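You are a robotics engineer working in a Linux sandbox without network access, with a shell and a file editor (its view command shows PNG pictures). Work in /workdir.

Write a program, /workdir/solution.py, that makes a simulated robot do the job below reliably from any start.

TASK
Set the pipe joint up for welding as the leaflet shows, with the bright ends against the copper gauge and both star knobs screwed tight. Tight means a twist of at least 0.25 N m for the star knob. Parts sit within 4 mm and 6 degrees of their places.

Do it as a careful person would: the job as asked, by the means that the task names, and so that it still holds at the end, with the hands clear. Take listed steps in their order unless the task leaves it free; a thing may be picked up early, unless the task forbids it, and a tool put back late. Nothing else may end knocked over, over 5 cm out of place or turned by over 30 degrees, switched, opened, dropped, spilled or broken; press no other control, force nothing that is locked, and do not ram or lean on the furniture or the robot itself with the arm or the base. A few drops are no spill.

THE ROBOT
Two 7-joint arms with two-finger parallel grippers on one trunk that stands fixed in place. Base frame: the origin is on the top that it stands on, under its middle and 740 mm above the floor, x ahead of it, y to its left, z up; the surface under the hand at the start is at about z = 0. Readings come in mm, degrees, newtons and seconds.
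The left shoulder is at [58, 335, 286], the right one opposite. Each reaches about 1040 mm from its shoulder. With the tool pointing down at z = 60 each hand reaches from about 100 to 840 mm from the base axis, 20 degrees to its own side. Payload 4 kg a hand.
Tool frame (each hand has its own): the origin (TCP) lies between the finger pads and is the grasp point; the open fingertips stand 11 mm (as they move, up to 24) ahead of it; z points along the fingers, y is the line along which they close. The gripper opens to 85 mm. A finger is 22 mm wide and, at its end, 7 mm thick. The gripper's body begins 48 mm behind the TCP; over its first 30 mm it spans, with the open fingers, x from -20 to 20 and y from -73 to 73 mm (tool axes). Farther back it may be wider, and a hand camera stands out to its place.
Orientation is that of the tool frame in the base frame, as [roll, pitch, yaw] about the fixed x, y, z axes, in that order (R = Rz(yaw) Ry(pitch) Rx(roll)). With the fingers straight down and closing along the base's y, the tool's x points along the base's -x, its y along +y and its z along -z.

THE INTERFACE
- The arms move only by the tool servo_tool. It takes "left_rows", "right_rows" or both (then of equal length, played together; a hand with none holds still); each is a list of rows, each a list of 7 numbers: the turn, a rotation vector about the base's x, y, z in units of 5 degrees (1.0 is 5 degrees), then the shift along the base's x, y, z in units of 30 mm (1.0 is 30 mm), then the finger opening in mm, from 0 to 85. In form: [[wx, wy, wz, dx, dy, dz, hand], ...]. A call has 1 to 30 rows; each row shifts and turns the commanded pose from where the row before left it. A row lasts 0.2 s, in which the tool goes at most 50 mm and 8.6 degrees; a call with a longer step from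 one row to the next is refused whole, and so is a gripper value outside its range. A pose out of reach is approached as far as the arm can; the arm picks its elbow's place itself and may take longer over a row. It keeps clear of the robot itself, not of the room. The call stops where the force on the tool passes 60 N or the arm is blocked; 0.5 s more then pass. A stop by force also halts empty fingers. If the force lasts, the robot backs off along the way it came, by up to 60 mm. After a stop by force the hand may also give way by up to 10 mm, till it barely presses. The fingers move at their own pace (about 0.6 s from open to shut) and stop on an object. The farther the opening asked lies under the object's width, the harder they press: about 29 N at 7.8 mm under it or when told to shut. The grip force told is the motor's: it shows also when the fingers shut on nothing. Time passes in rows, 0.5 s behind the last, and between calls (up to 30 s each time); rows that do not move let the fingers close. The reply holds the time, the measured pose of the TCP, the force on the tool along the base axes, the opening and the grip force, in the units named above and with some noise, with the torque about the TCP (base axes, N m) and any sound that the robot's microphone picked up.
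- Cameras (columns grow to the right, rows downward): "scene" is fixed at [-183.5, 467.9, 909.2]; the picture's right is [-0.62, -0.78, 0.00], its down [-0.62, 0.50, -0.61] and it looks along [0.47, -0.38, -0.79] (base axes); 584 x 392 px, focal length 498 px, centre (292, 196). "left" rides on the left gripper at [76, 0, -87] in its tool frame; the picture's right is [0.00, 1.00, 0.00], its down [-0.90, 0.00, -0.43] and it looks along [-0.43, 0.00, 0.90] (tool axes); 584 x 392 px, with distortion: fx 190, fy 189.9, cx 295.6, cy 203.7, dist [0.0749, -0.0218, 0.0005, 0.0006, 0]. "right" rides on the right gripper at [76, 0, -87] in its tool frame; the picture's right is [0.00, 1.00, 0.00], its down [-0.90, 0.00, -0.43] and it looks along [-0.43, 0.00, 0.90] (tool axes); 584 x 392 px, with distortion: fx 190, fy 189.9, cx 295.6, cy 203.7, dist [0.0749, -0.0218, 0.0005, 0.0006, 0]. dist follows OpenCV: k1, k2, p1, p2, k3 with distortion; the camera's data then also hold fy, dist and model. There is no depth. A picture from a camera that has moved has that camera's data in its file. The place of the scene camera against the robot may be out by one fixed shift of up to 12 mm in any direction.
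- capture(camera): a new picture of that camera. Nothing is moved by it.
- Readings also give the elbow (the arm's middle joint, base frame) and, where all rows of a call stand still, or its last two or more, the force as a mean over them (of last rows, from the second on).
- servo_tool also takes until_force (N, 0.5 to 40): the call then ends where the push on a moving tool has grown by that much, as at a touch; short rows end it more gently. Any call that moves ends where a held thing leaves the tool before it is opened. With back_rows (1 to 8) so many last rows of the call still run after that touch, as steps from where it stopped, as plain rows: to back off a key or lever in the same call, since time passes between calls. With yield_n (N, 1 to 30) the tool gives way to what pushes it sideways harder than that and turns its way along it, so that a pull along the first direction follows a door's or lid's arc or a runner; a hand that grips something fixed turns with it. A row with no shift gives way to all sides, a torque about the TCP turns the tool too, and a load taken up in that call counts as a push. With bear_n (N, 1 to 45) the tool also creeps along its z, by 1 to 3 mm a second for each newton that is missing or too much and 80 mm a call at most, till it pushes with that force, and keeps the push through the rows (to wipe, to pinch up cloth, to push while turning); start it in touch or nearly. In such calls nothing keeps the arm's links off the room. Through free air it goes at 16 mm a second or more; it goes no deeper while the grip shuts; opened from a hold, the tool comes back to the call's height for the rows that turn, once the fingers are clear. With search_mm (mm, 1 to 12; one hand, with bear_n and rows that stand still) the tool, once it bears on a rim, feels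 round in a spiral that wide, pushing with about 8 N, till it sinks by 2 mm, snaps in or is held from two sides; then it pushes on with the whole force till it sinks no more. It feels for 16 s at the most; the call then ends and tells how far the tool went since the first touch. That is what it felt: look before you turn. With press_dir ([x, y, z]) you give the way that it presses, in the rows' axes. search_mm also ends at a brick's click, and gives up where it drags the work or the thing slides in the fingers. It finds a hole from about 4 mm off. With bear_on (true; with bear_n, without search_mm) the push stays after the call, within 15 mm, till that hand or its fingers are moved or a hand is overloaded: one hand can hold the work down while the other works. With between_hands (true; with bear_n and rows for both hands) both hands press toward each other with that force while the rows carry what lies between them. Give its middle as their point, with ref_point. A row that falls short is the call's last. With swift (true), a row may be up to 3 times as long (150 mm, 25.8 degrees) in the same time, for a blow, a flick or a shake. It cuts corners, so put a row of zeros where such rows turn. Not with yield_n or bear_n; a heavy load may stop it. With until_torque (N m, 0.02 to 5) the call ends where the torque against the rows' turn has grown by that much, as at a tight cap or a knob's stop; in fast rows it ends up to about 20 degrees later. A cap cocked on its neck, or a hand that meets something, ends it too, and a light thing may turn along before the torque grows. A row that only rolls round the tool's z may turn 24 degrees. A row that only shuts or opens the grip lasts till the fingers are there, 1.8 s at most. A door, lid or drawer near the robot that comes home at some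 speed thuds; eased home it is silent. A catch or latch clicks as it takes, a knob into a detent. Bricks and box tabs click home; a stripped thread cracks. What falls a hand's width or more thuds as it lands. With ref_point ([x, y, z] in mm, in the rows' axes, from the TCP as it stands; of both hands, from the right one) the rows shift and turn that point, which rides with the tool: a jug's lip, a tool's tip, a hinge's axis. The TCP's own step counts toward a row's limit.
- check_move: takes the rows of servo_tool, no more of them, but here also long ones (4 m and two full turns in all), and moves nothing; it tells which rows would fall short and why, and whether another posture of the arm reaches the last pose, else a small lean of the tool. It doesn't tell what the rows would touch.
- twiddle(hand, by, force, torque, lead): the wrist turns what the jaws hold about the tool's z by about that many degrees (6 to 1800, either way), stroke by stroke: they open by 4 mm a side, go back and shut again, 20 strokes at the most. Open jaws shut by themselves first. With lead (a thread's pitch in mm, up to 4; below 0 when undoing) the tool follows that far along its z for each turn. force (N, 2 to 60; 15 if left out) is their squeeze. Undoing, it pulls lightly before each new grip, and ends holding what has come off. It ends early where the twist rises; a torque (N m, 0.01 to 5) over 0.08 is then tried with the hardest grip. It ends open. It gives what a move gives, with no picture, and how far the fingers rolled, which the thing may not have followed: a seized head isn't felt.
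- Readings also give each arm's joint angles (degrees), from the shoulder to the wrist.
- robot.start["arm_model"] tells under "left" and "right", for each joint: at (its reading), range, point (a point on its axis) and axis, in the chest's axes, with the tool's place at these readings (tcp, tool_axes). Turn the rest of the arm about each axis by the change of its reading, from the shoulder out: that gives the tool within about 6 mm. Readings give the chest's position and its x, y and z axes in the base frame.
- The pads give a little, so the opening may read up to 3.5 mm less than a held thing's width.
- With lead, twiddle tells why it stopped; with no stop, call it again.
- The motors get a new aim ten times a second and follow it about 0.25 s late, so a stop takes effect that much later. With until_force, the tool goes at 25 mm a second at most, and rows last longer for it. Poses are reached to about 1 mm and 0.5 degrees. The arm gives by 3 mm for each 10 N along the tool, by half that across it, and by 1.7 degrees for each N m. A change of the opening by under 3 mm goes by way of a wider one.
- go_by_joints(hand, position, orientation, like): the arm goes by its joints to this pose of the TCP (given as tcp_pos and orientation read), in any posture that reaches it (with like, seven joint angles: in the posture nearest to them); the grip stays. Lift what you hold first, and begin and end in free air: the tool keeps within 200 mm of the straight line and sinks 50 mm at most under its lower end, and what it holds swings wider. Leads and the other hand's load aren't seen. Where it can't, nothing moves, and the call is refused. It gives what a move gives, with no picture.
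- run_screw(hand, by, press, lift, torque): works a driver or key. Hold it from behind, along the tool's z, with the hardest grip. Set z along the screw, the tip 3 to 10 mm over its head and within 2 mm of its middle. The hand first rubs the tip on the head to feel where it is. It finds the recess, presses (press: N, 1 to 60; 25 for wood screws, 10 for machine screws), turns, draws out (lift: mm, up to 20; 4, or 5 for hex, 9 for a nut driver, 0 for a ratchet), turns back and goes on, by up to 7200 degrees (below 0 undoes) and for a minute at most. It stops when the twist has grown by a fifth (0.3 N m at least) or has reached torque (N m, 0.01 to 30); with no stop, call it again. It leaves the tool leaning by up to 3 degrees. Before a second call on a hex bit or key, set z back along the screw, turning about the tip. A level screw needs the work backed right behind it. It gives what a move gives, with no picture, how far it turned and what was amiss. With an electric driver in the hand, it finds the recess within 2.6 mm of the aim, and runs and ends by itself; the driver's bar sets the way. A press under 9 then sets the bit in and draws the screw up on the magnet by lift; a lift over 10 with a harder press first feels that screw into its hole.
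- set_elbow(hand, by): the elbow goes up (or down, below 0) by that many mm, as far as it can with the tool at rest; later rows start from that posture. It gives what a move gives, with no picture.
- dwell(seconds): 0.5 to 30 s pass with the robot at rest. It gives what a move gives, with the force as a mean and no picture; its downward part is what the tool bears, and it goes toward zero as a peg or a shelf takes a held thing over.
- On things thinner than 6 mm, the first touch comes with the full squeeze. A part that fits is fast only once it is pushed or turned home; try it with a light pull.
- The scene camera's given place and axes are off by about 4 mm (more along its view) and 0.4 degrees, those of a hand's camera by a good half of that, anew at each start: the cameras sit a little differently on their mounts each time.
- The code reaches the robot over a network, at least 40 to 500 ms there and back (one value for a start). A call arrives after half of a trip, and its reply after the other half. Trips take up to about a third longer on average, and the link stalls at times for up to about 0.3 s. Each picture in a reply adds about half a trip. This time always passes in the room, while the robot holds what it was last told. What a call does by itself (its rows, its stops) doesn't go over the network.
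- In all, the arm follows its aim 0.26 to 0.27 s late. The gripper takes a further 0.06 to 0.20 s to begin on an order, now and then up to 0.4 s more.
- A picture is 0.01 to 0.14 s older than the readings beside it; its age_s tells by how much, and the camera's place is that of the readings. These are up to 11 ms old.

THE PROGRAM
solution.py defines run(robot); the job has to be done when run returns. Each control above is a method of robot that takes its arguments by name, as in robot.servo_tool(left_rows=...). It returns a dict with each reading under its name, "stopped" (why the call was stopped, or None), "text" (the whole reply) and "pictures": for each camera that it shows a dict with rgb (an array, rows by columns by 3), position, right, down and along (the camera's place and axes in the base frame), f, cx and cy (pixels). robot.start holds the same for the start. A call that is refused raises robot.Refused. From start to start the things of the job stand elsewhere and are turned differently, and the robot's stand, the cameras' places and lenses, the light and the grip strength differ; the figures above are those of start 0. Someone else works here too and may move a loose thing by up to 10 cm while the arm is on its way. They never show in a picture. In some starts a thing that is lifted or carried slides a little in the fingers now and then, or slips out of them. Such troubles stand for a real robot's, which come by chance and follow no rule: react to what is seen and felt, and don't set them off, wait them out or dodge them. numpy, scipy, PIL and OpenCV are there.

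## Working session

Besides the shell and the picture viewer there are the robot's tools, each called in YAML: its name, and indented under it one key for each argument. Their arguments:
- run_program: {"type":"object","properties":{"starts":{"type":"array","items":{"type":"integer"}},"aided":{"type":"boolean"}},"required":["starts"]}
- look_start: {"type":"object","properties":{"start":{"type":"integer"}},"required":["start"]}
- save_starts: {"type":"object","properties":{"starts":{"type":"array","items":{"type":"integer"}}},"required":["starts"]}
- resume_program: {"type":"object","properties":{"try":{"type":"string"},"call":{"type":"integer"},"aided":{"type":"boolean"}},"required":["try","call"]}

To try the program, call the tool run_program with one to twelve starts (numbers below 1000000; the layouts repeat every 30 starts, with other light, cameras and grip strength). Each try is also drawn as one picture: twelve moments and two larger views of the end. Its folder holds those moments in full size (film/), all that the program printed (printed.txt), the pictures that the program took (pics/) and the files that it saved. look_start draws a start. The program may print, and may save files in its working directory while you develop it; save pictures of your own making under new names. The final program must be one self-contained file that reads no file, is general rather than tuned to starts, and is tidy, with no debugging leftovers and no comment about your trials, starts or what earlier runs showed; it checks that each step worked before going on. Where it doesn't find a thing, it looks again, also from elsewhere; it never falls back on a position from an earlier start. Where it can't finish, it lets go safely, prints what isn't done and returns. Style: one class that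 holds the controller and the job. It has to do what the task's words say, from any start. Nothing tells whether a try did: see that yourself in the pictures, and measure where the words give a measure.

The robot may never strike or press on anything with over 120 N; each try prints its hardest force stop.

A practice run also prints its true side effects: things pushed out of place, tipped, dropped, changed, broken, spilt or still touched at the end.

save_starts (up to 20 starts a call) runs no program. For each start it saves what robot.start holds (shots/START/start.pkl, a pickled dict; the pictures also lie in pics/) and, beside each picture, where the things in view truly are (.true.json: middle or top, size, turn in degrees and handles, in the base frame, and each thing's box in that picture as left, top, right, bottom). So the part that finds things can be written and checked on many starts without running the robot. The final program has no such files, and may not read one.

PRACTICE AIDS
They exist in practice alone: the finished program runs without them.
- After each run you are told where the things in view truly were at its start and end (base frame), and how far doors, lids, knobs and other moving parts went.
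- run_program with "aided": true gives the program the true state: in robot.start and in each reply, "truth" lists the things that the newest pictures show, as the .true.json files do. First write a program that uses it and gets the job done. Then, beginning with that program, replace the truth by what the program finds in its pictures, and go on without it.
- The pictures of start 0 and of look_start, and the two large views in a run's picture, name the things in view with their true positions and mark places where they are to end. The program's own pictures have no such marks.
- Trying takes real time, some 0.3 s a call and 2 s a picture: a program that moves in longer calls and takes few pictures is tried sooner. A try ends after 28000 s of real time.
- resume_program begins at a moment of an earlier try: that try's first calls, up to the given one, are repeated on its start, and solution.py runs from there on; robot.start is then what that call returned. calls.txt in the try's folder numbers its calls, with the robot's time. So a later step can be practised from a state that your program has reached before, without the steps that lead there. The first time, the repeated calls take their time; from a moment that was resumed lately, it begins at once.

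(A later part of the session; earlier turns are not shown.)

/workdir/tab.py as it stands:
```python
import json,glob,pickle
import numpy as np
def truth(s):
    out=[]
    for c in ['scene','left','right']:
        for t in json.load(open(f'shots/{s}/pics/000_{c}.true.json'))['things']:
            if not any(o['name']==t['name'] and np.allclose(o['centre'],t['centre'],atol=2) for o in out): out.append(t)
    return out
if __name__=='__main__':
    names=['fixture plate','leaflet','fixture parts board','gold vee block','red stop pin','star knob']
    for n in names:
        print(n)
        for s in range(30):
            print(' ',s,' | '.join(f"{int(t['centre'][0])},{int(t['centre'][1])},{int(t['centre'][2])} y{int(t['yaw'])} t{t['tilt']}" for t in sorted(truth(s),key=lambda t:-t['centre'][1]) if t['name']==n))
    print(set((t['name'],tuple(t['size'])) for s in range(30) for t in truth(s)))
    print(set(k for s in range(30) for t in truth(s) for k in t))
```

```bash
cd /workdir && sed -n 1,380p src/e_job.py
```

```text
# ---------------------------------------------------------------- the job

OTHER = {"left": "right", "right": "left"}
LIFTS = (None, (700, 240), (460, 280), (340, 360), (280, 450))
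SIGHTS = unit(np.array([(u, v, 1) for u in (0, -0.6, 0.6) for v in (-0.15, -0.55)]))
STANDOFF = 40
SURE = 0.62
SURVEY = ((-170, 0), (-190, 300), (-20, 420), (130, 330), (110, 0), (130, -330), (-20, -420), (-190, -300))


class PipeJointJob:
    """Finds the fixture and its parts with the cameras and puts the joint together."""

    def __init__(self, robot):
        self.robot = robot
        self.readings = robot.start
        self.opening = dict.fromkeys(HANDS, 85.0)
        self.held = dict.fromkeys(HANDS)
        self.tints = {}
        self.mounts = {camera: np.eye(4) for camera in HANDS + ("scene",)}
        self.plate = None
        self.loose, self.placed, self.decoys, self.failed = [], [], [], []
        self.heights = np.full(CELLS.shape[:2], UNSEEN, np.float32)
        self.views = [self.view_of(camera, picture) for camera, picture in robot.start["pictures"].items()]
        self.fine = self.field = self.margins = None
        self.update_map(self.views)

    # ------------------------------------------------------------ moving

    def command(self, control, **arguments):
        """Calls a control of the robot and keeps its readings; returns why it stopped, if it did."""
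        self.readings = getattr(self.robot, control)(**arguments)
        return self.readings["stopped"]

    def tool(self, hand):
        return tool_pose(self.readings, hand)

    def joints(self, hand):
        return np.array(self.readings[hand + "_joint angles"], float)

    def balls(self, hand, joints):
        """An arm from above its shoulder on, with what it holds."""
        centres, radii = arm_balls(hand, joints)
        load = self.held[hand]
        if load is not None:
            corners = apply(arm_frames(hand, joints)[2] @ load.hold, load.kind.corners[::9])
            centres, radii = np.vstack([centres, corners]), np.r_[radii, np.full(len(corners), 15)]
        return centres[3:], radii[3:]

    def room_for(self, hand, joints, other=None):
        """The least gap between an arm and the room or the other arm, whose balls may be given."""
        balls = self.balls(hand, joints)
        other = other or self.balls(OTHER[hand], self.joints(OTHER[hand]))
        return min(room_around(self.field, balls), gap_between(balls, other) - 15)

    def route(self, hand, goal):
        """Postures that lead to a goal clear of everything, or None."""
        start, other = self.joints(hand), self.balls(OTHER[hand], self.joints(OTHER[hand]))
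        ends = [self.room_for(hand, joints, other) for joints in (start, goal)]
        for wanted, lifts in itertools.product((20, 5), sorted(itertools.product(range(len(LIFTS)), repeat=2), key=sum)):
            vias = [raised(hand, joints, *LIFTS[lift]) for joints, lift in zip((start, goal), lifts) if lift]
            if ends[1] < -10 or any(via is None for via in vias):
                continue
            path = [start] + vias + [goal]
            steps = np.vstack([np.linspace(a, b, int(np.abs(b - a).max() / 3) + 2) for a, b in zip(path, path[1:])])
            needed = np.minimum(wanted, np.minimum(*(gap - 6 + wanted / 60 * np.abs(steps - end).max(1)
                                                     for gap, end in zip(ends, (start, goal)))))
            if all(self.room_for(hand, joints, other) > gap for joints, gap in zip(steps, needed)):
                return path
        return None

    def follow(self, hand, path, tool=None):
        """Goes through postures by the joints, in short hops; the last one may be given as an exact pose."""
        hops = np.vstack([np.linspace(a, b, int(np.abs(b - a)[:6].max() / 55) + 2)[1:] for a, b in zip(path, path[1:])])
        for count, joints in enumerate(hops, 1):
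            pose = tool if tool is not None and count == len(hops) else arm_frames(hand, joints)[2]
            angles = Rotation.from_matrix(pose[:3, :3]).as_euler("xyz", degrees=True)
            stopped = self.command("go_by_joints", hand=hand, position=pose[:3, 3].tolist(),
                                   orientation=angles.tolist(), like=joints.tolist())
            if stopped:
                raise RuntimeError(f"the {hand} arm was stopped on its way: {stopped}")

    def folded(self, hand):
        """The posture in which an idle arm waits, high over its stand."""
        options = [FOLDED + np.r_[swing, np.zeros(6)] for swing in range(-60, 41, 20)]
        return max(options, key=lambda joints: min(room_around(self.field, self.balls(hand, joints)), 30)
                   - abs(joints[0] + 20) / 10)

    def rest(self, hand):
        """Folds an arm up, after the other one if that lies across its way."""
        for each in (hand, OTHER[hand], hand):
            goal = self.folded(each)
            done = np.abs(goal - self.joints(each))[[1, 3, 5]].max() < 10
            path = None if done else self.route(each, goal)
            if path is not None:
                self.follow(each, path)
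            if each == hand and (done or path is not None):
                return
        raise RuntimeError(f"the {hand} arm has no clear way to its rest")

    def travel(self, hand, tool):
        """Brings the tool to a pose in free air; an idle arm that is in the way folds up first."""
        goal, other = posture(hand, tool), OTHER[hand]
        if goal is None:
            raise RuntimeError(f"a pose is out of the {hand} arm's reach")
        path = self.route(hand, goal)
        crowded = gap_between(self.balls(hand, goal), self.balls(other, self.joints(other))) < 60
        crossed = (self.tool(other)[1, 3] - tool[1, 3]) * SIDE[hand] > 0
        if (path is None or crowded or crossed) and self.held[other] is None:
            self.rest(other)
            path = self.route(hand, goal)
        if path is None:
            raise RuntimeError(f"the {hand} arm has no clear way")
        self.follow(hand, path, tool)

    def glide(self, hand, goal, step=30.0, **guards):
        """Moves the tool straight to a pose, by rows of that many mm; returns why it stopped, if it did."""
        now = self.tool(hand)
        way, spin = goal[:3, 3] - now[:3, 3], rotvec(goal @ inverse(now))
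        count = int(max(np.linalg.norm(way) / step, np.linalg.norm(spin) / 6)) + 1
        row = [*(spin / count / 5).tolist(), *(way / count / 30).tolist(), self.opening[hand]]
        for done in range(0, count, 30):
            stopped = self.command("servo_tool", **{hand + "_rows": [row] * min(30, count - done)}, **guards)
            if stopped:
                return stopped
        return None

    def align(self, hand, goal, step=30.0, **guards):
        """Glides to a pose in free air and corrects what is left."""
        for _ in range(3):
            stopped = self.glide(hand, goal, step, **guards)
            if stopped:
                raise RuntimeError(f"the {hand} hand was stopped: {stopped}")
            distance, angle = apart(self.tool(hand), goal)
            if distance < 0.5 and angle < 0.35:
                return
        if distance > 3 or angle > 2:
            raise RuntimeError(f"the {hand} hand fell short of its aim")

    def set_fingers(self, hand, opening):
        self.opening[hand] = float(opening)
        self.command("servo_tool", **{hand + "_rows": [[0, 0, 0, 0, 0, 0, self.opening[hand]]] * 2})

    def press_down(self, hand, force, **extras):
        rows = [[0, 0, 0, 0, 0, 0, self.opening[hand]]] * 4
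        self.command("servo_tool", **{hand + "_rows": rows}, bear_n=force, press_dir=[0, 0, -1], **extras)

    def clear_above(self, hand, tool, least=0):
        """The lowest pose over this one at which the arm and its load are free to travel, or None."""
        for height in range(least, 260, 15):
            joints = posture(hand, shift(z=height) @ tool)
            if joints is None:
                break
            if room_around(self.field, self.balls(hand, joints)) > 10:
                return shift(z=height) @ tool
        return None

    def rise(self, hand):
        """Lifts the hand, and what it holds, straight up into free air."""
        tool = self.tool(hand)
        above = self.clear_above(hand, tool)
        stopped = self.glide(hand, shift(z=80) @ tool if above is None else above, 20)
        if stopped:
            raise RuntimeError(f"the {hand} hand was stopped as it rose: {stopped}")

    def let_go(self, hand, opening):
        """Opens the fingers a little, draws them back along their line and rises."""
        self.set_fingers(hand, opening)
        self.held[hand] = None
        self.glide(hand, self.tool(hand) @ shift(z=-STANDOFF), 12)
        self.rise(hand)

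    # ------------------------------------------------------------ looking

    def view_of(self, camera, picture):
        """A picture with its camera's pose, its colours and the pixels that the robot leaves free."""
        rgb = picture["rgb"].astype(np.float32)
        table = table_pixels(rgb)
        if len(table) > self.tints.get(camera, (200, None))[0]:
            colour = np.median(table, axis=0)
            self.tints[camera] = len(table), TABLE_TINT * colour[1] / colour
        lens = np.array([[picture["f"], 0, picture["cx"]], [0, picture.get("fy", picture["f"]), picture["cy"]], [0, 0, 1]])
        view = SimpleNamespace(camera=camera, rgb=rgb, screens=(), lens=lens, dist=np.array(picture.get("dist", np.zeros(5)), float),
                               nominal=camera_pose(picture), pose=camera_pose(picture) @ self.mounts[camera],
                               colours=colour_maps(rgb, self.tints.get(camera, (0, np.ones(3)))[1]))
        view.free = (~silhouette(view, robot_solids(self.readings, camera), 2)).astype(np.float32)
        return view

    def look(self, camera):
        return self.view_of(camera, self.robot.capture(camera=camera)["pictures"][camera])

    def viewpoints(self, point, distance, slant, hands, earlier):
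        """Tool poses from which a camera sees a point, the best first: (hand, pose, joints, eye)."""
        options = []
        for yaw, lean, sight in itertools.product(range(0, 360, 30), range(-60, 46, 15), SIGHTS):
            attitude = pointing_down(yaw, lean)
            camera = attitude @ CAMERA_IN_TOOL
            ray = camera[:3, :3] @ sight
            cost = ((np.degrees(np.arccos(-ray[2])) - slant) / 15) ** 2 + 3 * (1 - sight[2]) + (lean / 60) ** 2
            for view in earlier:
                cost += 4 * np.exp(-(np.linalg.norm(ray - unit(point - view.pose[:3, 3])) / 0.6) ** 2)
                cost += max(camera[:3, 0] @ view.pose[:3, 0], 0) ** 2
            for hand, farther in itertools.product(hands if cost < 12 else (), (1, 1.25, 1.6)):
                eye = point - farther * distance * ray
                tool = shift(*(eye - camera[:3, 3])) @ attitude
                joints = posture(hand, tool)
                if joints is not None:
                    way = np.abs(joints - self.joints(hand))
                    options.append((cost + 5 * (farther - 1) + strain(joints) + way.max() / 120 + way[0] / 60,
                                    hand, tool, joints, eye))
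        return [option[1:] for option in sorted(options, key=lambda option: option[0])]

    def inspect(self, point, distance, slant, hands=HANDS, earlier=()):
        """Pictures a point from about that distance and slant, unlike the earlier views; None if it cannot."""
        others = {hand: self.balls(OTHER[hand], self.joints(OTHER[hand]) if self.held[OTHER[hand]]
                                   else self.folded(OTHER[hand])) for hand in hands}
        tries = 0
        for hand, tool, joints, eye in self.viewpoints(point, distance, slant, hands, earlier):
            line = np.linspace(eye, point + 100 * unit(eye - point), 12), np.zeros(12)
            hidden = (height_under(self.fine, line[0]) > np.maximum(line[0][:, 2], UNSEEN)).any()
            if hidden or gap_between(line, others[hand]) < 5 or self.room_for(hand, joints, others[hand]) < 15:
                continue
            try:
                self.travel(hand, tool)
                if self.held[OTHER[hand]] is None and gap_between(line, self.balls(OTHER[hand], self.joints(OTHER[hand]))) < 50:
                    self.rest(OTHER[hand])
                return self.look(hand)
            except (RuntimeError, self.robot.Refused) as trouble:
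                tries += 1
                self.note(trouble)
                if tries > 3:
                    break
        return None

    def note(self, *what):
        pass

    def update_map(self, views=(), without=None):
        """Takes new views into the map and puts the fixture and the parts on it."""
        parts = self.loose + self.placed
        for view in views:
            carve(self.heights, view, self.plate, parts)
        solids = STANDS + solids_of(part for part in parts if part is not without)
        if self.plate is not None:
            solids += [apply(self.plate, solid) for solid in [PLATE] + FITTINGS]
        self.fine = relief(self.heights, solids)
        self.field = distance_field(self.fine)
        self.margins = list(itertools.accumulate((2, 3, 5), lambda fine, by: cv2.dilate(fine, disc(by)), initial=self.fine))

    def survey(self, spots, distance):
        """Pictures these spots from above."""
        for spot in spots:
            view = self.inspect(np.r_[spot[:2], 0], distance, 10)
            if view is not None:
                self.views.append(view)
                self.update_map([view])

    def find_plate(self):
        for spot in ([], [(330, 0)], [(330, -300)], [(330, 300)], [(550, -150), (550, 150)]):
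            self.survey(spot, 420)
            rough = guess_plate(self.views)
            if rough is None:
                continue
            self.survey([rough[:3, 3]], 380)
            self.plate = guess_plate(self.views[-1:])
            if self.plate is not None:
                self.update_map(self.views[-1:])
                return
        raise RuntimeError("the fixture plate was not found")

    def calibrate(self):
        """Measures the plate's pose, and how the cameras sit on the hands, by the plate's holes."""
        sightings = []
        for hand in HANDS:
            views = []
            for x, y in ((0, 0), (-20, 40), (-20, -40), (20, 0), (0, 0)):
                view = self.inspect(apply(self.plate, (x, y, 0)), 230, 20, [hand], views)
                if view is not None:
                    views.append(view)
                    sightings.append((view, *measure_holes(view, self.plate)))
                if sum(len(holes) >= 8 for each, holes, _ in sightings if each.camera == hand) == 3:
                    break
            self.views += views
        if sum(len(holes) >= 8 for _, holes, _ in sightings) < 2:
            raise RuntimeError("the plate's holes could not be measured")
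        rough, spread = self.plate, np.r_[20, 20, 0.15, 0.03, 0.03, 5, np.tile([3, 3, 3, 0.3, 0.3, 0.3], 2)]

        def misfit(values):
            self.plate = rough @ nudge(values[:6])
            self.mounts.update(left=nudge(values[6:12]), right=nudge(values[12:]))
            for view in self.views:
                view.pose = view.nominal @ self.mounts[view.camera]
            gaps = [(project(view, apply(self.plate, holes)) - pixels).ravel() for view, holes, pixels in sightings]
            return np.r_[np.concatenate(gaps) / 0.5, values / spread]

        solved = least_squares(misfit, np.zeros(18), loss="soft_l1", x_scale=spread)
        gaps = misfit(solved.x)
        self.note("calibrated", [len(h) for _, h, _ in sightings], solved.x, round(np.sqrt(np.mean(gaps[:-18] ** 2)) * 0.5, 2), self.plate[:3, 3], heading(self.plate[:2, 0]))

    def plate_in_place(self, views):
        """Whether the views show the plate's holes where they were measured."""
        gaps = []
        for view in screened(views, solids_of(self.placed)):
            holes, pixels = measure_holes(view, self.plate)
            if len(holes):
                gaps.extend(np.linalg.norm(on_level(view, pixels, PLATE_TOP) - apply(self.plate, holes), axis=1))
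        self.note("holes", len(gaps), np.round(np.median(gaps), 2) if gaps else None)
        return len(gaps) >= 2 and np.median(gaps) < 2

    def screens(self, point, but):
        """The solids near a point that can hide a part."""
        others = [part for part in self.loose + self.placed
                  if all(part is not other for other in but) and np.linalg.norm(middle_of(part.kind, part.pose) - point) < 160]
        near_plate = np.linalg.norm(self.plate[:3, 3] - point) < 260
        return solids_of(others) + [apply(self.plate, solid) for solid in [PLATE] + FITTINGS if near_plate]

    def missing(self, kind, parts):
        return len(kind.places) - sum(part.kind is kind for part in parts)

    def take_stock(self, kinds, views, newest):
        """Searches pictures for those parts that are not accounted for; returns whether all are now."""
        lowest = cv2.erode(self.fine, np.ones((81, 81)))

        def could_lie_at(spot):
            return height_under(lowest, spot) <= PLATE_TOP + 1 and height_under(self.fine, spot) <= UNSEEN and (
                np.abs(apply(inverse(self.plate), spot)[:2]) < (450, 700)).all()

        for kind in kinds:
            for part in search(kind, views, newest, could_lie_at) if self.missing(kind, self.loose + self.placed) else ():
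                decoys = [decoy for decoy in self.decoys if decoy.kind is kind and part.score < 0.8]
                if part.score > SURE and self.missing(kind, self.loose + self.placed) and not any(
                        overlap(part, other) for other in self.loose + self.placed + decoys):
                    self.loose.append(part)
                    self.note("found", kind.name, middle_of(kind, part.pose), round(part.score, 2))
        return not any(self.missing(kind, self.loose + self.placed) for kind in kinds)

    def hunt(self, kinds, views):
        """Adds pictures of the bench from ever new sides until all parts of these kinds are found."""
        spots = apply(self.plate, np.c_[SURVEY, np.zeros(len(SURVEY))])
        newest = len(views)
        for spot in np.vstack([spots, spots]):
            if newest and self.take_stock(kinds, views, newest):
                return
            view = self.inspect(spot, 330, 30, HANDS, nearest_views(views, spot, 3))
            newest = int(view is not None)
            views += [view] * newest

    def locate(self, part):
        """Measures a loose part from close by; it may have been moved. Returns it, or None if it is not there."""
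        kind, spot, views = part.kind, middle_of(part.kind, part.pose), []
        for _ in range(5):
            view = self.inspect(spot, 200, 30, HANDS, views[-2:])
            if view is None:
                break
            views.append(view)
            if len(views) < 2:
                continue
            alike = [other for other in self.loose if other.kind is kind]
            found = search(kind, screened(views[-3:], self.screens(spot, alike)), 2, lambda at: np.linalg.norm(at - spot) < 190)
            found = [each for each in found if each.score > SURE and not any(
                overlap(each, other) for other in self.loose + self.placed if other is not part)]
            self.note("locate", kind.name, spot, [(middle_of(kind, each.pose), round(each.score, 2)) for each in found])
            if not found:
                continue
            nearest = min(found, key=lambda each: np.linalg.norm(middle_of(kind, each.pose) - spot))
            moved = np.linalg.norm(middle_of(kind, nearest.pose) - spot)
            part.pose, spot = nearest.pose, middle_of(kind, nearest.pose)
            if moved < 40:
                self.refresh_map(part, views[-2:])
                return part
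            views = views[-1:]
        self.loose = [other for other in self.loose if other is not part]
        self.decoys.append(part)
        return None

    def refresh_map(self, part, views):
        """Maps the ground round a part anew, in case something has been put there; the part itself is left off."""
        near = np.nonzero(np.linalg.norm(CELLS - middle_of(part.kind, part.pose)[:2], axis=2) < 90)
```

```bash
cd /workdir && sed -n 380,700p src/e_job.py; cat src/z_dev.py build.py lib.py
```

```text
        near = np.nonzero(np.linalg.norm(CELLS - middle_of(part.kind, part.pose)[:2], axis=2) < 90)
        ground = np.c_[CELLS[near], self.heights[near]]
        seen = tuple(index[np.all([visible(view, ground) for view in views], axis=0)] for index in near)
        self.heights[seen] = np.maximum(self.heights[seen], 45)
        self.update_map(views, without=part)

    # ------------------------------------------------------------ planning

    def crowding(self, hand, tool, joints, width, opening):
        """A cost for how near the hand comes to things at a pose and on its way there; endless if it would touch."""
        points = np.vstack([apply(tool @ shift(z=-back), hand_points(width, opening)) for back in (0, STANDOFF / 2, STANDOFF)])
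        free = [(points[:, 2] > height_under(margin, points) + 1.5).all() for margin in self.margins[1:]]
        if not free[0]:
            return np.inf
        centres, radii = self.balls(hand, joints)
        if room_around(self.field, (centres[:-7], radii[:-7])) < 5 or gap_between(
                (centres, radii), arm_balls(OTHER[hand], self.folded(OTHER[hand]))) < 10:
            return np.inf
        if self.clear_above(hand, tool @ shift(z=-STANDOFF)) is None or posture(hand, shift(z=110) @ tool) is None:
            return np.inf
        tried = sum(4 for other, pose in self.failed if other == hand and (np.array(apart(pose, tool)) < (6, 10)).all())
        return (3, 0.7, 0)[sum(free) - 1] + tried

    def best_stance(self, hand, options, width, spares, bound=np.inf):
        """The cheapest of the stances in which the hand fits: (cost, pose, opening), the cost endless if none does."""
        best = np.inf, None, None
        for (cost, tool, joints), (rank, spare) in itertools.product(options, enumerate(spares)):
            if cost + rank < min(bound, best[0]):
                opening = min(width + spare, 85)
                best = min(best, (cost + rank + self.crowding(hand, tool, joints, width, opening), tool, opening),
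                           key=lambda option: option[0])
        return best

    def plan(self, part, goals):
        """The best hand and hold that take a part to one of the goals, or None."""
        kind, options = part.kind, []
        sources = part.pose @ np.array(kind.twins)
        for (cost, hold, width), hand in itertools.product(holds(kind), HANDS):
            picks = stances(hand, sources @ inverse(hold))
            puts = picks and stances(hand, goals @ inverse(hold))
            if puts:
                options.append((cost + picks[0][0] + puts[0][0], cost, hand, hold, width, picks, puts))
        best, bound = None, 30
        for least, cost, hand, hold, width, picks, puts in sorted(options, key=lambda option: option[0]):
            if least >= bound:
                break
            pick_cost, pick, opening = self.best_stance(hand, picks, width, (18, 9), bound - cost - puts[0][0])
            put_cost, put, _ = self.best_stance(hand, puts, width, (7,), bound - cost - pick_cost)
            if cost + pick_cost + put_cost < bound:
                bound = cost + pick_cost + put_cost
                best = SimpleNamespace(kind=kind, hand=hand, hold=hold, width=width, opening=opening, pick=pick, goal=put @ hold)
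                best.cost = (cost, pick_cost, put_cost)
        return best

    def open_places(self, kind):
        """The poses, twins and all, in which a part of this kind is still wanted on the plate."""
        places = [self.plate @ place for place in kind.places]
        return np.array([place @ twin for place in places for twin in kind.twins if not any(
            part.kind is kind and misplaced(kind, part.pose, place)[0] < 20 for part in self.placed)])

    def spare_places(self, kind, up):
        """Poses in which a part can lie on a free patch of the table that both arms reach."""
        room = CELL * ndimage.distance_transform_edt(self.fine[::CELL, ::CELL] == 0)
        reach = np.array([np.linalg.norm(CELLS - SHOULDER[hand][:2], axis=2) for hand in HANDS])
        merit = np.minimum(room, 80) - 0.2 * np.maximum(np.abs(reach - 450) - 150, 0).sum(0) - 1000 * (room < 45)
        spot = CELLS.reshape(-1, 2)[merit.argmax()]
        laid = raising(up) @ shift(*-kind.middle)
        laid = shift(z=-apply(laid, kind.corners)[:, 2].min()) @ laid
        return np.array([shift(*spot) @ turn(z=yaw) @ laid @ twin for yaw in range(0, 360, 30) for twin in kind.twins])

    # ------------------------------------------------------------ handling

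    def still_holds(self, hand):
        return abs(self.readings[hand + "_opening"] - self.held[hand].width + 0.5) < min(4.5, 0.5 * self.held[hand].width)

    def check_hold(self, hand):
        if not self.still_holds(hand):
            raise RuntimeError(f"the {self.held[hand].kind.name} is not in the {hand} hand")

    def pick_up(self, part, plan):
        """Takes a part, after a last look that it is still there."""
        hand, standoff = plan.hand, plan.pick @ shift(z=-STANDOFF)
        self.travel(hand, self.clear_above(hand, standoff))
        self.set_fingers(hand, plan.opening)
        self.align(hand, standoff, until_force=8)
        views = screened([self.look(hand)], self.screens(middle_of(part.kind, part.pose), [part]))
        seen = fit(part.kind, part.pose, views, (3, 3, 0.2, 0.2, 0.2, 2), reaches=(6, 4, 2, 2))
        score = agreement(part.kind, seen, views * 2)
        self.note("last look", misplaced(part.kind, seen, part.pose), round(score, 2))
        if score < 0.35 or misplaced(part.kind, seen, part.pose)[0] > 3.5:
            self.failed.append((hand, plan.pick))
            raise RuntimeError(f"the {part.kind.name} is no longer where it was")
        stopped = self.glide(hand, plan.pick, 5, until_force=4)
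        if apart(self.tool(hand), plan.pick)[0] > 3:
            self.failed.append((hand, plan.pick))
            raise RuntimeError(f"the fingers did not get round the {part.kind.name}: {stopped}")
        if stopped:
            self.glide(hand, self.tool(hand) @ shift(z=-1.5))
        error = (inverse(self.tool(hand)) @ plan.pick)[:3, 3]
        self.set_fingers(hand, 0)
        plan.hold = shift(error[0], 0, error[2]) @ plan.hold
        self.held[hand] = plan
        self.loose = [other for other in self.loose if other is not part]
        self.note("gripped", self.readings[hand + "_opening"], self.readings[hand + "_gripper_force"], error, self.readings[hand + "_ft_force"])
        if not self.still_holds(hand):
            self.failed.append((hand, plan.pick))
            self.loose.append(part)
            self.let_go(hand, plan.opening)
            raise RuntimeError(f"the grip on the {part.kind.name} failed")
        self.glide(hand, shift(z=24) @ self.tool(hand), 6)
        self.rise(hand)
        self.check_hold(hand)

    def measure_hold(self, hand):
        """Measures with both hands' cameras how a part sits in the fingers."""
        load, tool = self.held[hand], self.tool(hand)
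        kind, guess = load.kind, self.tool(hand) @ load.hold
        side = self.inspect(middle_of(kind, guess) - (0, 0, 15), 220, 62, [OTHER[hand]])
        views = screened([view for view in (side, self.look(hand)) if view is not None], self.screens(guess[:3, 3], []))
        self.check_hold(hand)
        tool, best = self.tool(hand), (0, None)
        for sink, swing in itertools.product((0, 7, 14), (0, -12, 12, -26, 26)):
            pivot = tool @ shift(z=fingertip(load.width) - 8)
            start = shift(z=-sink) @ pivot @ turn(y=swing) @ inverse(pivot) @ tool @ load.hold
            pose = fit(kind, start, views, (3, 0.4, 4, 0.5, 5, 0.5), tool)
            best = max(best, (agreement(kind, pose, (views * 2)[:2]), pose), key=lambda option: option[0])
            if best[0] > 0.7:
                break
        self.note("in hand", len(views), round(best[0], 2), None if best[1] is None else
                  (middle_of(kind, inverse(tool) @ best[1]) - middle_of(kind, load.hold), rotvec(inverse(tool) @ best[1] @ inverse(load.hold))))
        if best[0] < 0.4:
            raise RuntimeError(f"the {kind.name} cannot be made out in the fingers")
        load.hold = inverse(tool) @ best[1]
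        return views

    def carry(self, hand):
        """Brings the held part over its goal."""
        load = self.held[hand]
        above = self.clear_above(hand, load.goal @ inverse(load.hold), load.kind.entry)
        if above is None:
            raise RuntimeError(f"there is no room over the place of the {load.kind.name}")
        self.travel(hand, above)
        self.check_hold(hand)

    def aim(self, hand):
        """The tool pose that puts the held part, as it now sits in the fingers, at its goal."""
        load = self.held[hand]
        tools = [load.goal @ twin @ inverse(load.hold) for twin in load.kind.twins]
        near = [tool for tool in tools if apart(tool, self.tool(hand))[1] < 50]
        options = [(cost + apart(tool, self.tool(hand))[1] / 5, tool, joints) for cost, tool, joints in stances(hand, near or tools)]
        self.held[hand] = None
        _, tool, _ = self.best_stance(hand, options, load.width, (4,))
        self.held[hand] = load
        if tool is None:
            raise RuntimeError(f"the {load.kind.name} has slid too far in the fingers")
        return tool

    def insert(self, hand):
        """Lowers the held part into its place; returns whether it went home."""
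        load, home = self.held[hand], self.aim(hand)
        kind = load.kind
        if kind is PIPE:
            inward = load.goal[:3, 2]
            home = shift(*(inward * (0.6 if self.missing(PIPE, self.placed) == 1 else -0.2))) @ home
            above = shift(*(-10 * inward)) @ home
            self.align(hand, shift(z=self.tool(hand)[2, 3] - home[2, 3]) @ above)
            self.align(hand, shift(z=kind.entry + 2) @ above, 10, until_force=6)
            self.align(hand, shift(z=kind.entry + 2) @ home, 3)
        else:
            self.align(hand, shift(z=self.tool(hand)[2, 3] - home[2, 3]) @ home)
            self.align(hand, shift(z=kind.entry + 4) @ home, 10, until_force=6)
        self.check_hold(hand)
        stopped = self.glide(hand, shift(z=home[2, 3] - self.tool(hand)[2, 3] - 3) @ self.tool(hand), 2, until_force=4)
        self.note("touch", self.tool(hand)[:3, 3] - home[:3, 3], self.readings[hand + "_ft_force"], bool(stopped))
        self.press_down(hand, 8)
        self.note("pressed", self.tool(hand)[:3, 3] - home[:3, 3], self.readings[hand + "_ft_force"])
        if self.tool(hand)[2, 3] - home[2, 3] > 4 and kind is not PIPE:
            self.press_down(hand, 10, search_mm=4)
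            self.note("searched", self.tool(hand)[:3, 3] - home[:3, 3], self.readings["text"][-250:])
        self.check_hold(hand)
        return self.tool(hand)[2, 3] - home[2, 3] < 2.5

    def put_in_place(self, hand):
        """Sets the held part in its place and checks that it sits there."""
        load = self.held[hand]
        self.carry(hand)
        for _ in range(4):
            self.plate_in_place(self.measure_hold(hand))
            if self.insert(hand):
                break
            self.rise(hand)
        else:
            raise RuntimeError(f"the {load.kind.name} does not go into its place")
        part = SimpleNamespace(kind=load.kind, pose=load.goal)
        self.placed.append(part)
        self.update_map()
        self.let_go(hand, load.width + 7)
        self.verify([part], [self.look(camera) for camera in HANDS])
        if part.kind is KNOB:
            self.tighten(part)

    def verify(self, parts, views):
        for part in parts:
            kind = part.kind
            clear = screened(views, self.screens(middle_of(kind, part.pose), [part]))
            pose = fit(kind, part.pose, clear, (2, 2, 2, 2, 2, 2), reaches=(6, 4, 2, 2))
            self.note("verify", kind.name, round(agreement(kind, pose, clear), 2), middle_of(kind, pose) - middle_of(kind, part.pose), round(misplaced(kind, pose, part.pose)[1], 1))

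    def set_aside(self, hand):
        """Puts the held part down on the table."""
        load = self.held[hand]
        self.carry(hand)
        self.glide(hand, shift(z=-12) @ load.goal @ inverse(load.hold), 4, until_force=3)
        self.loose.append(SimpleNamespace(kind=load.kind, pose=self.tool(hand) @ load.hold))
        self.update_map()
        self.let_go(hand, load.width + 7)

    def tighten(self, knob):
        """Screws a knob that sits on its stud down until it is tight."""
        width = KNOB.grips[0][1]
        self.update_map(without=knob)
        tools = [knob.pose @ shift(z=7) @ pointing_down(yaw) @ shift(z=-fingertip(width)) for yaw in range(0, 360, 15)]
        options = {hand: self.best_stance(hand, [(cost + abs(joints[6]) / 40, tool, joints) for cost, tool, joints in stances(
            hand, tools)], width, (14,)) for hand in HANDS}
        hand = min(HANDS, key=lambda hand: options[hand][0] + np.linalg.norm(self.tool(hand)[:3, 3] - knob.pose[:3, 3]) / 200)
        _, tool, opening = options[hand]
        self.update_map()
        self.travel(hand, self.clear_above(hand, tool))
        self.set_fingers(hand, opening)
        self.align(hand, tool, 8, until_force=5)
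        for _ in range(8):
            stopped = self.command("twiddle", hand=hand, by=720, force=15, torque=KNOB_TORQUE, lead=THREAD_PITCH)
            self.note("twiddle", self.tool(hand)[:3, 3] - tool[:3, 3], self.joints(hand)[6], self.readings[hand + "_opening"], stopped, self.readings["text"][-200:])
            if stopped:
                break
        knob.pose = shift(z=PLATE_TOP + KNOB_HOME - knob.pose[2, 3]) @ knob.pose
        self.update_map()
        self.let_go(hand, opening)
        self.verify([knob], [self.look(camera) for camera in HANDS])

    def recover(self):
        """After a setback: frees the hands, and notes where a lost part is to be looked for."""
        for hand in HANDS:
            load = self.held[hand]
            if load is not None and self.still_holds(hand):
                self.rise(hand)
                for up in load.kind.ups[:2]:
                    self.held[hand] = None
                    options = stances(hand, self.spare_places(load.kind, up) @ inverse(load.hold))
                    _, tool, _ = self.best_stance(hand, options, load.width, (7,))
                    self.held[hand] = load
                    if tool is not None:
                        load.goal = tool @ load.hold
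                        self.set_aside(hand)
                        break
            elif load is not None:
                self.held[hand] = None
                spot = middle_of(load.kind, self.tool(hand) @ load.hold)
                self.loose.append(SimpleNamespace(kind=load.kind, pose=shift(*spot[:2], 25) @ shift(*-load.kind.middle)))
                self.update_map()
            self.rise(hand)

    def add_part(self, kind):
        """Takes one part of a kind to its place, or to a spot from which it can be taken there."""
        if not any(part.kind is kind for part in self.loose):
            self.hunt([kind], [])
        parts = [part for part in self.loose if part.kind is kind]
        if not parts:
            raise RuntimeError(f"no {kind.name} was found")
        part = self.locate(parts[0])
        if part is None:
            return
        plan = self.plan(part, self.open_places(kind))
        direct = plan is not None
        for up in kind.ups[:2]:
            plan = plan or self.plan(part, self.spare_places(kind, up))
        if plan is None:
            self.loose.sort(key=lambda other: other is part)
            raise RuntimeError(f"no hand can take the {kind.name}")
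        self.note("plan", kind.name, plan.hand, direct, np.array(plan.cost), plan.width, plan.opening, plan.pick[:3, 2], (plan.goal @ inverse(plan.hold))[:3, 2],
                  posture(plan.hand, plan.pick), posture(plan.hand, plan.goal @ inverse(plan.hold)))
        self.pick_up(part, plan)
        if direct:
            self.put_in_place(plan.hand)
        else:
            self.set_aside(plan.hand)

    def run(self):
        self.find_plate()
        self.survey(apply(self.plate, np.c_[SURVEY, np.zeros(len(SURVEY))]), 380)
        self.calibrate()
        self.views = [view for view in self.views if view.camera != "scene"]
        self.hunt(LEAFLET_ORDER, self.views)
        self.heights[:] = UNSEEN
        self.update_map(self.views)
        for kind in LEAFLET_ORDER:
            for _ in range(6):
                if not self.missing(kind, self.placed):
                    break
                try:
                    self.add_part(kind)
                except (RuntimeError, self.robot.Refused) as trouble:
                    self.note("TROUBLE", trouble)
                    self.recover()
            else:
                print("not done:", kind.name)
                break
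        for hand in HANDS:
            self.rest(hand)


def run(robot):
    PipeJointJob(robot).run()


import pickle, time, traceback
np.set_printoptions(suppress=True, precision=1, linewidth=200)


class Dev(PipeJointJob):
    def __init__(self, robot):
        self.record, self.log, self.calls, self.marks = [], [], -3, []
        super().__init__(robot)

    def note(self, *what):
        self.log.append(' '.join([f"[{self.readings['time_s']:.0f} v{len(self.record)} c{self.calls}]"] + [str(w).replace('np.float64', '').replace('array', '') for w in what]))
        if what[0] in ('TROUBLE', 'end; cpu'): print(self.log[-1][:160])

    def view_of(self, camera, picture):
        view = super().view_of(camera, picture)
        self.calls += 1
        view.index = len(self.record)
        self.record.append((camera, {k: v for k, v in picture.items()}, {k: v for k, v in self.readings.items() if k != 'pictures'}))
        return view

    def state(self):
        import copy
        parts = lambda ps: [(p.kind.name, p.pose.copy()) for p in ps]
        return dict(view=len(self.record), loose=parts(self.loose), placed=parts(self.placed), heights=self.heights.astype(np.int16), plate=self.plate,
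                    held={h: l and (l.kind.name, l.hold.copy(), l.width, l.goal) for h, l in self.held.items()})

    def plan(self, part, goals):
        self.marks.append(('plan', part.kind.name, part.pose.copy(), self.state()))
        return super().plan(part, goals)

    def measure_hold(self, hand):
        self.marks.append(('hold', hand, None, self.state()))
        return super().measure_hold(hand)

    def verify(self, parts, views):
        self.marks.append(('verify', [v.index for v in views], None, self.state()))
        return super().verify(parts, views)

    def command(self, control, **a):
        self.calls += 1
        stopped = super().command(control, **a)
        if control == 'go_by_joints':
            off = np.abs(self.joints(a['hand']) - a['like']).max()
            if off > 10: self.note('posture off', a['hand'], np.array(a['like']), self.joints(a['hand']))
        return stopped


def run(robot):
    t0 = time.process_time()
    job = Dev(robot)
    try:
        job.run()
    except Exception:
        print(traceback.format_exc())
    job.note('end; cpu', round(time.process_time() - t0))
    open('log.txt', 'w').write('\n'.join(job.log) + '\n')
    pickle.dump(dict(marks=job.marks, record=job.record, plate=job.plate, mounts=job.mounts, heights=job.heights), open('record.pkl', 'wb'))
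import sys,glob
fs=[f for f in sorted(glob.glob('src/*.py')) if 'dev' in sys.argv or 'z_dev' not in f]
open('solution.py','w').write(''.join(open(f).read() for f in fs))
import glob
for f in sorted(glob.glob('src/[a-y]_*.py')): exec(compile(open(f).read(),f,'exec'))
import pickle,mont,time,json
from tab import truth
np.set_printoptions(suppress=True,precision=2,linewidth=190)
def load(path):
    """a job with all recorded views"""
    R=pickle.load(open(path+'/record.pkl','rb')); rec=R['record']
    start=dict(rec[0][2]); start['pictures']={c:p for c,p,_ in rec[:3]}
    j=PipeJointJob(SimpleNamespace(start=start,Refused=KeyError)); j.mounts=R['mounts']; j.plate=R['plate']; j.R=R
    j.note=print; j.views=[]
    for i,(c,p,r) in enumerate(rec):
        j.readings=r; v=j.view_of(c,p); v.index=i; v.readings=r; j.views.append(v)
    return j
def true_plate(s):
    p=[t for t in truth(s) if t['name']=='fixture plate'][0]
    return shift(*p['centre'][:2],30)@turn(z=p['yaw']+90)@shift(x=-15)
def draw(v,parts=(),mask=True,pts=()):
    im=v.rgb[:,:,::-1].astype(np.uint8).copy()
    if mask: cv2.drawContours(im,cv2.findContours((v.free>0).astype(np.uint8),cv2.RETR_LIST,cv2.CHAIN_APPROX_NONE)[0],-1,(255,0,255))
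    for k,pose in parts:
        for c,P,n in outline(k,pose,v):
            for u in np.round(project(v,apply(pose,P))).astype(int):
                if 0<=u[0]<584 and 0<=u[1]<392: im[u[1],u[0]]=(255,255,0)
    for u in np.round(pts).astype(int):
        if 0<=u[0]<584 and 0<=u[1]<392: im[u[1],u[0]]=(0,255,255)
    return im
def showmap(fine):
    return cv2.applyColorMap((np.sqrt(np.minimum(fine,400)/400)*255).astype(np.uint8)[::-2,::-2],cv2.COLORMAP_TURBO)
KIND={k.name:k for k in LEAFLET_ORDER}
def restore(j,st):
    mk=lambda ps:[SimpleNamespace(kind=KIND[n],pose=p) for n,p in ps]
    j.loose,j.placed=mk(st['loose']),mk(st['placed']); j.heights=st['heights'].astype(np.float32); j.plate=st['plate']
    j.held={h:l and SimpleNamespace(kind=KIND[l[0]],hold=l[1],width=l[2],goal=l[3]) for h,l in st['held'].items()}
    j.readings=j.views[min(st['view'],len(j.views))-1].readings; j.update_map()
def crop(v,parts,c,half=45,sc=3):
    u=project(v,c); o=np.round(u).astype(int)-half
    im=cv2.resize(cv2.getRectSubPix(v.rgb[:,:,::-1].astype(np.uint8),(2*half,2*half),tuple(map(float,o+half-0.5))),None,fx=sc,fy=sc,interpolation=cv2.INTER_CUBIC)
    for k,pose in parts:
        for col,P,n in outline(k,pose,v):
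            px=project(v,apply(pose,P)); off,sure,step=probe_edges(v,col,px,n,2)
            for q,of,st,su in zip(px,off,step,sure):
                hit=min(st/.4+.4*su*(col=='grey'),1)*np.exp(-.5*(of/1.1)**4)
                cv2.circle(im,tuple(np.round((q-o+.5)*sc-.5).astype(int)),1,(255,255,0) if hit>.5 else (255,0,255),-1)
    cv2.putText(im,str(v.index),(2,12),0,.45,(255,255,255))
    return im
```

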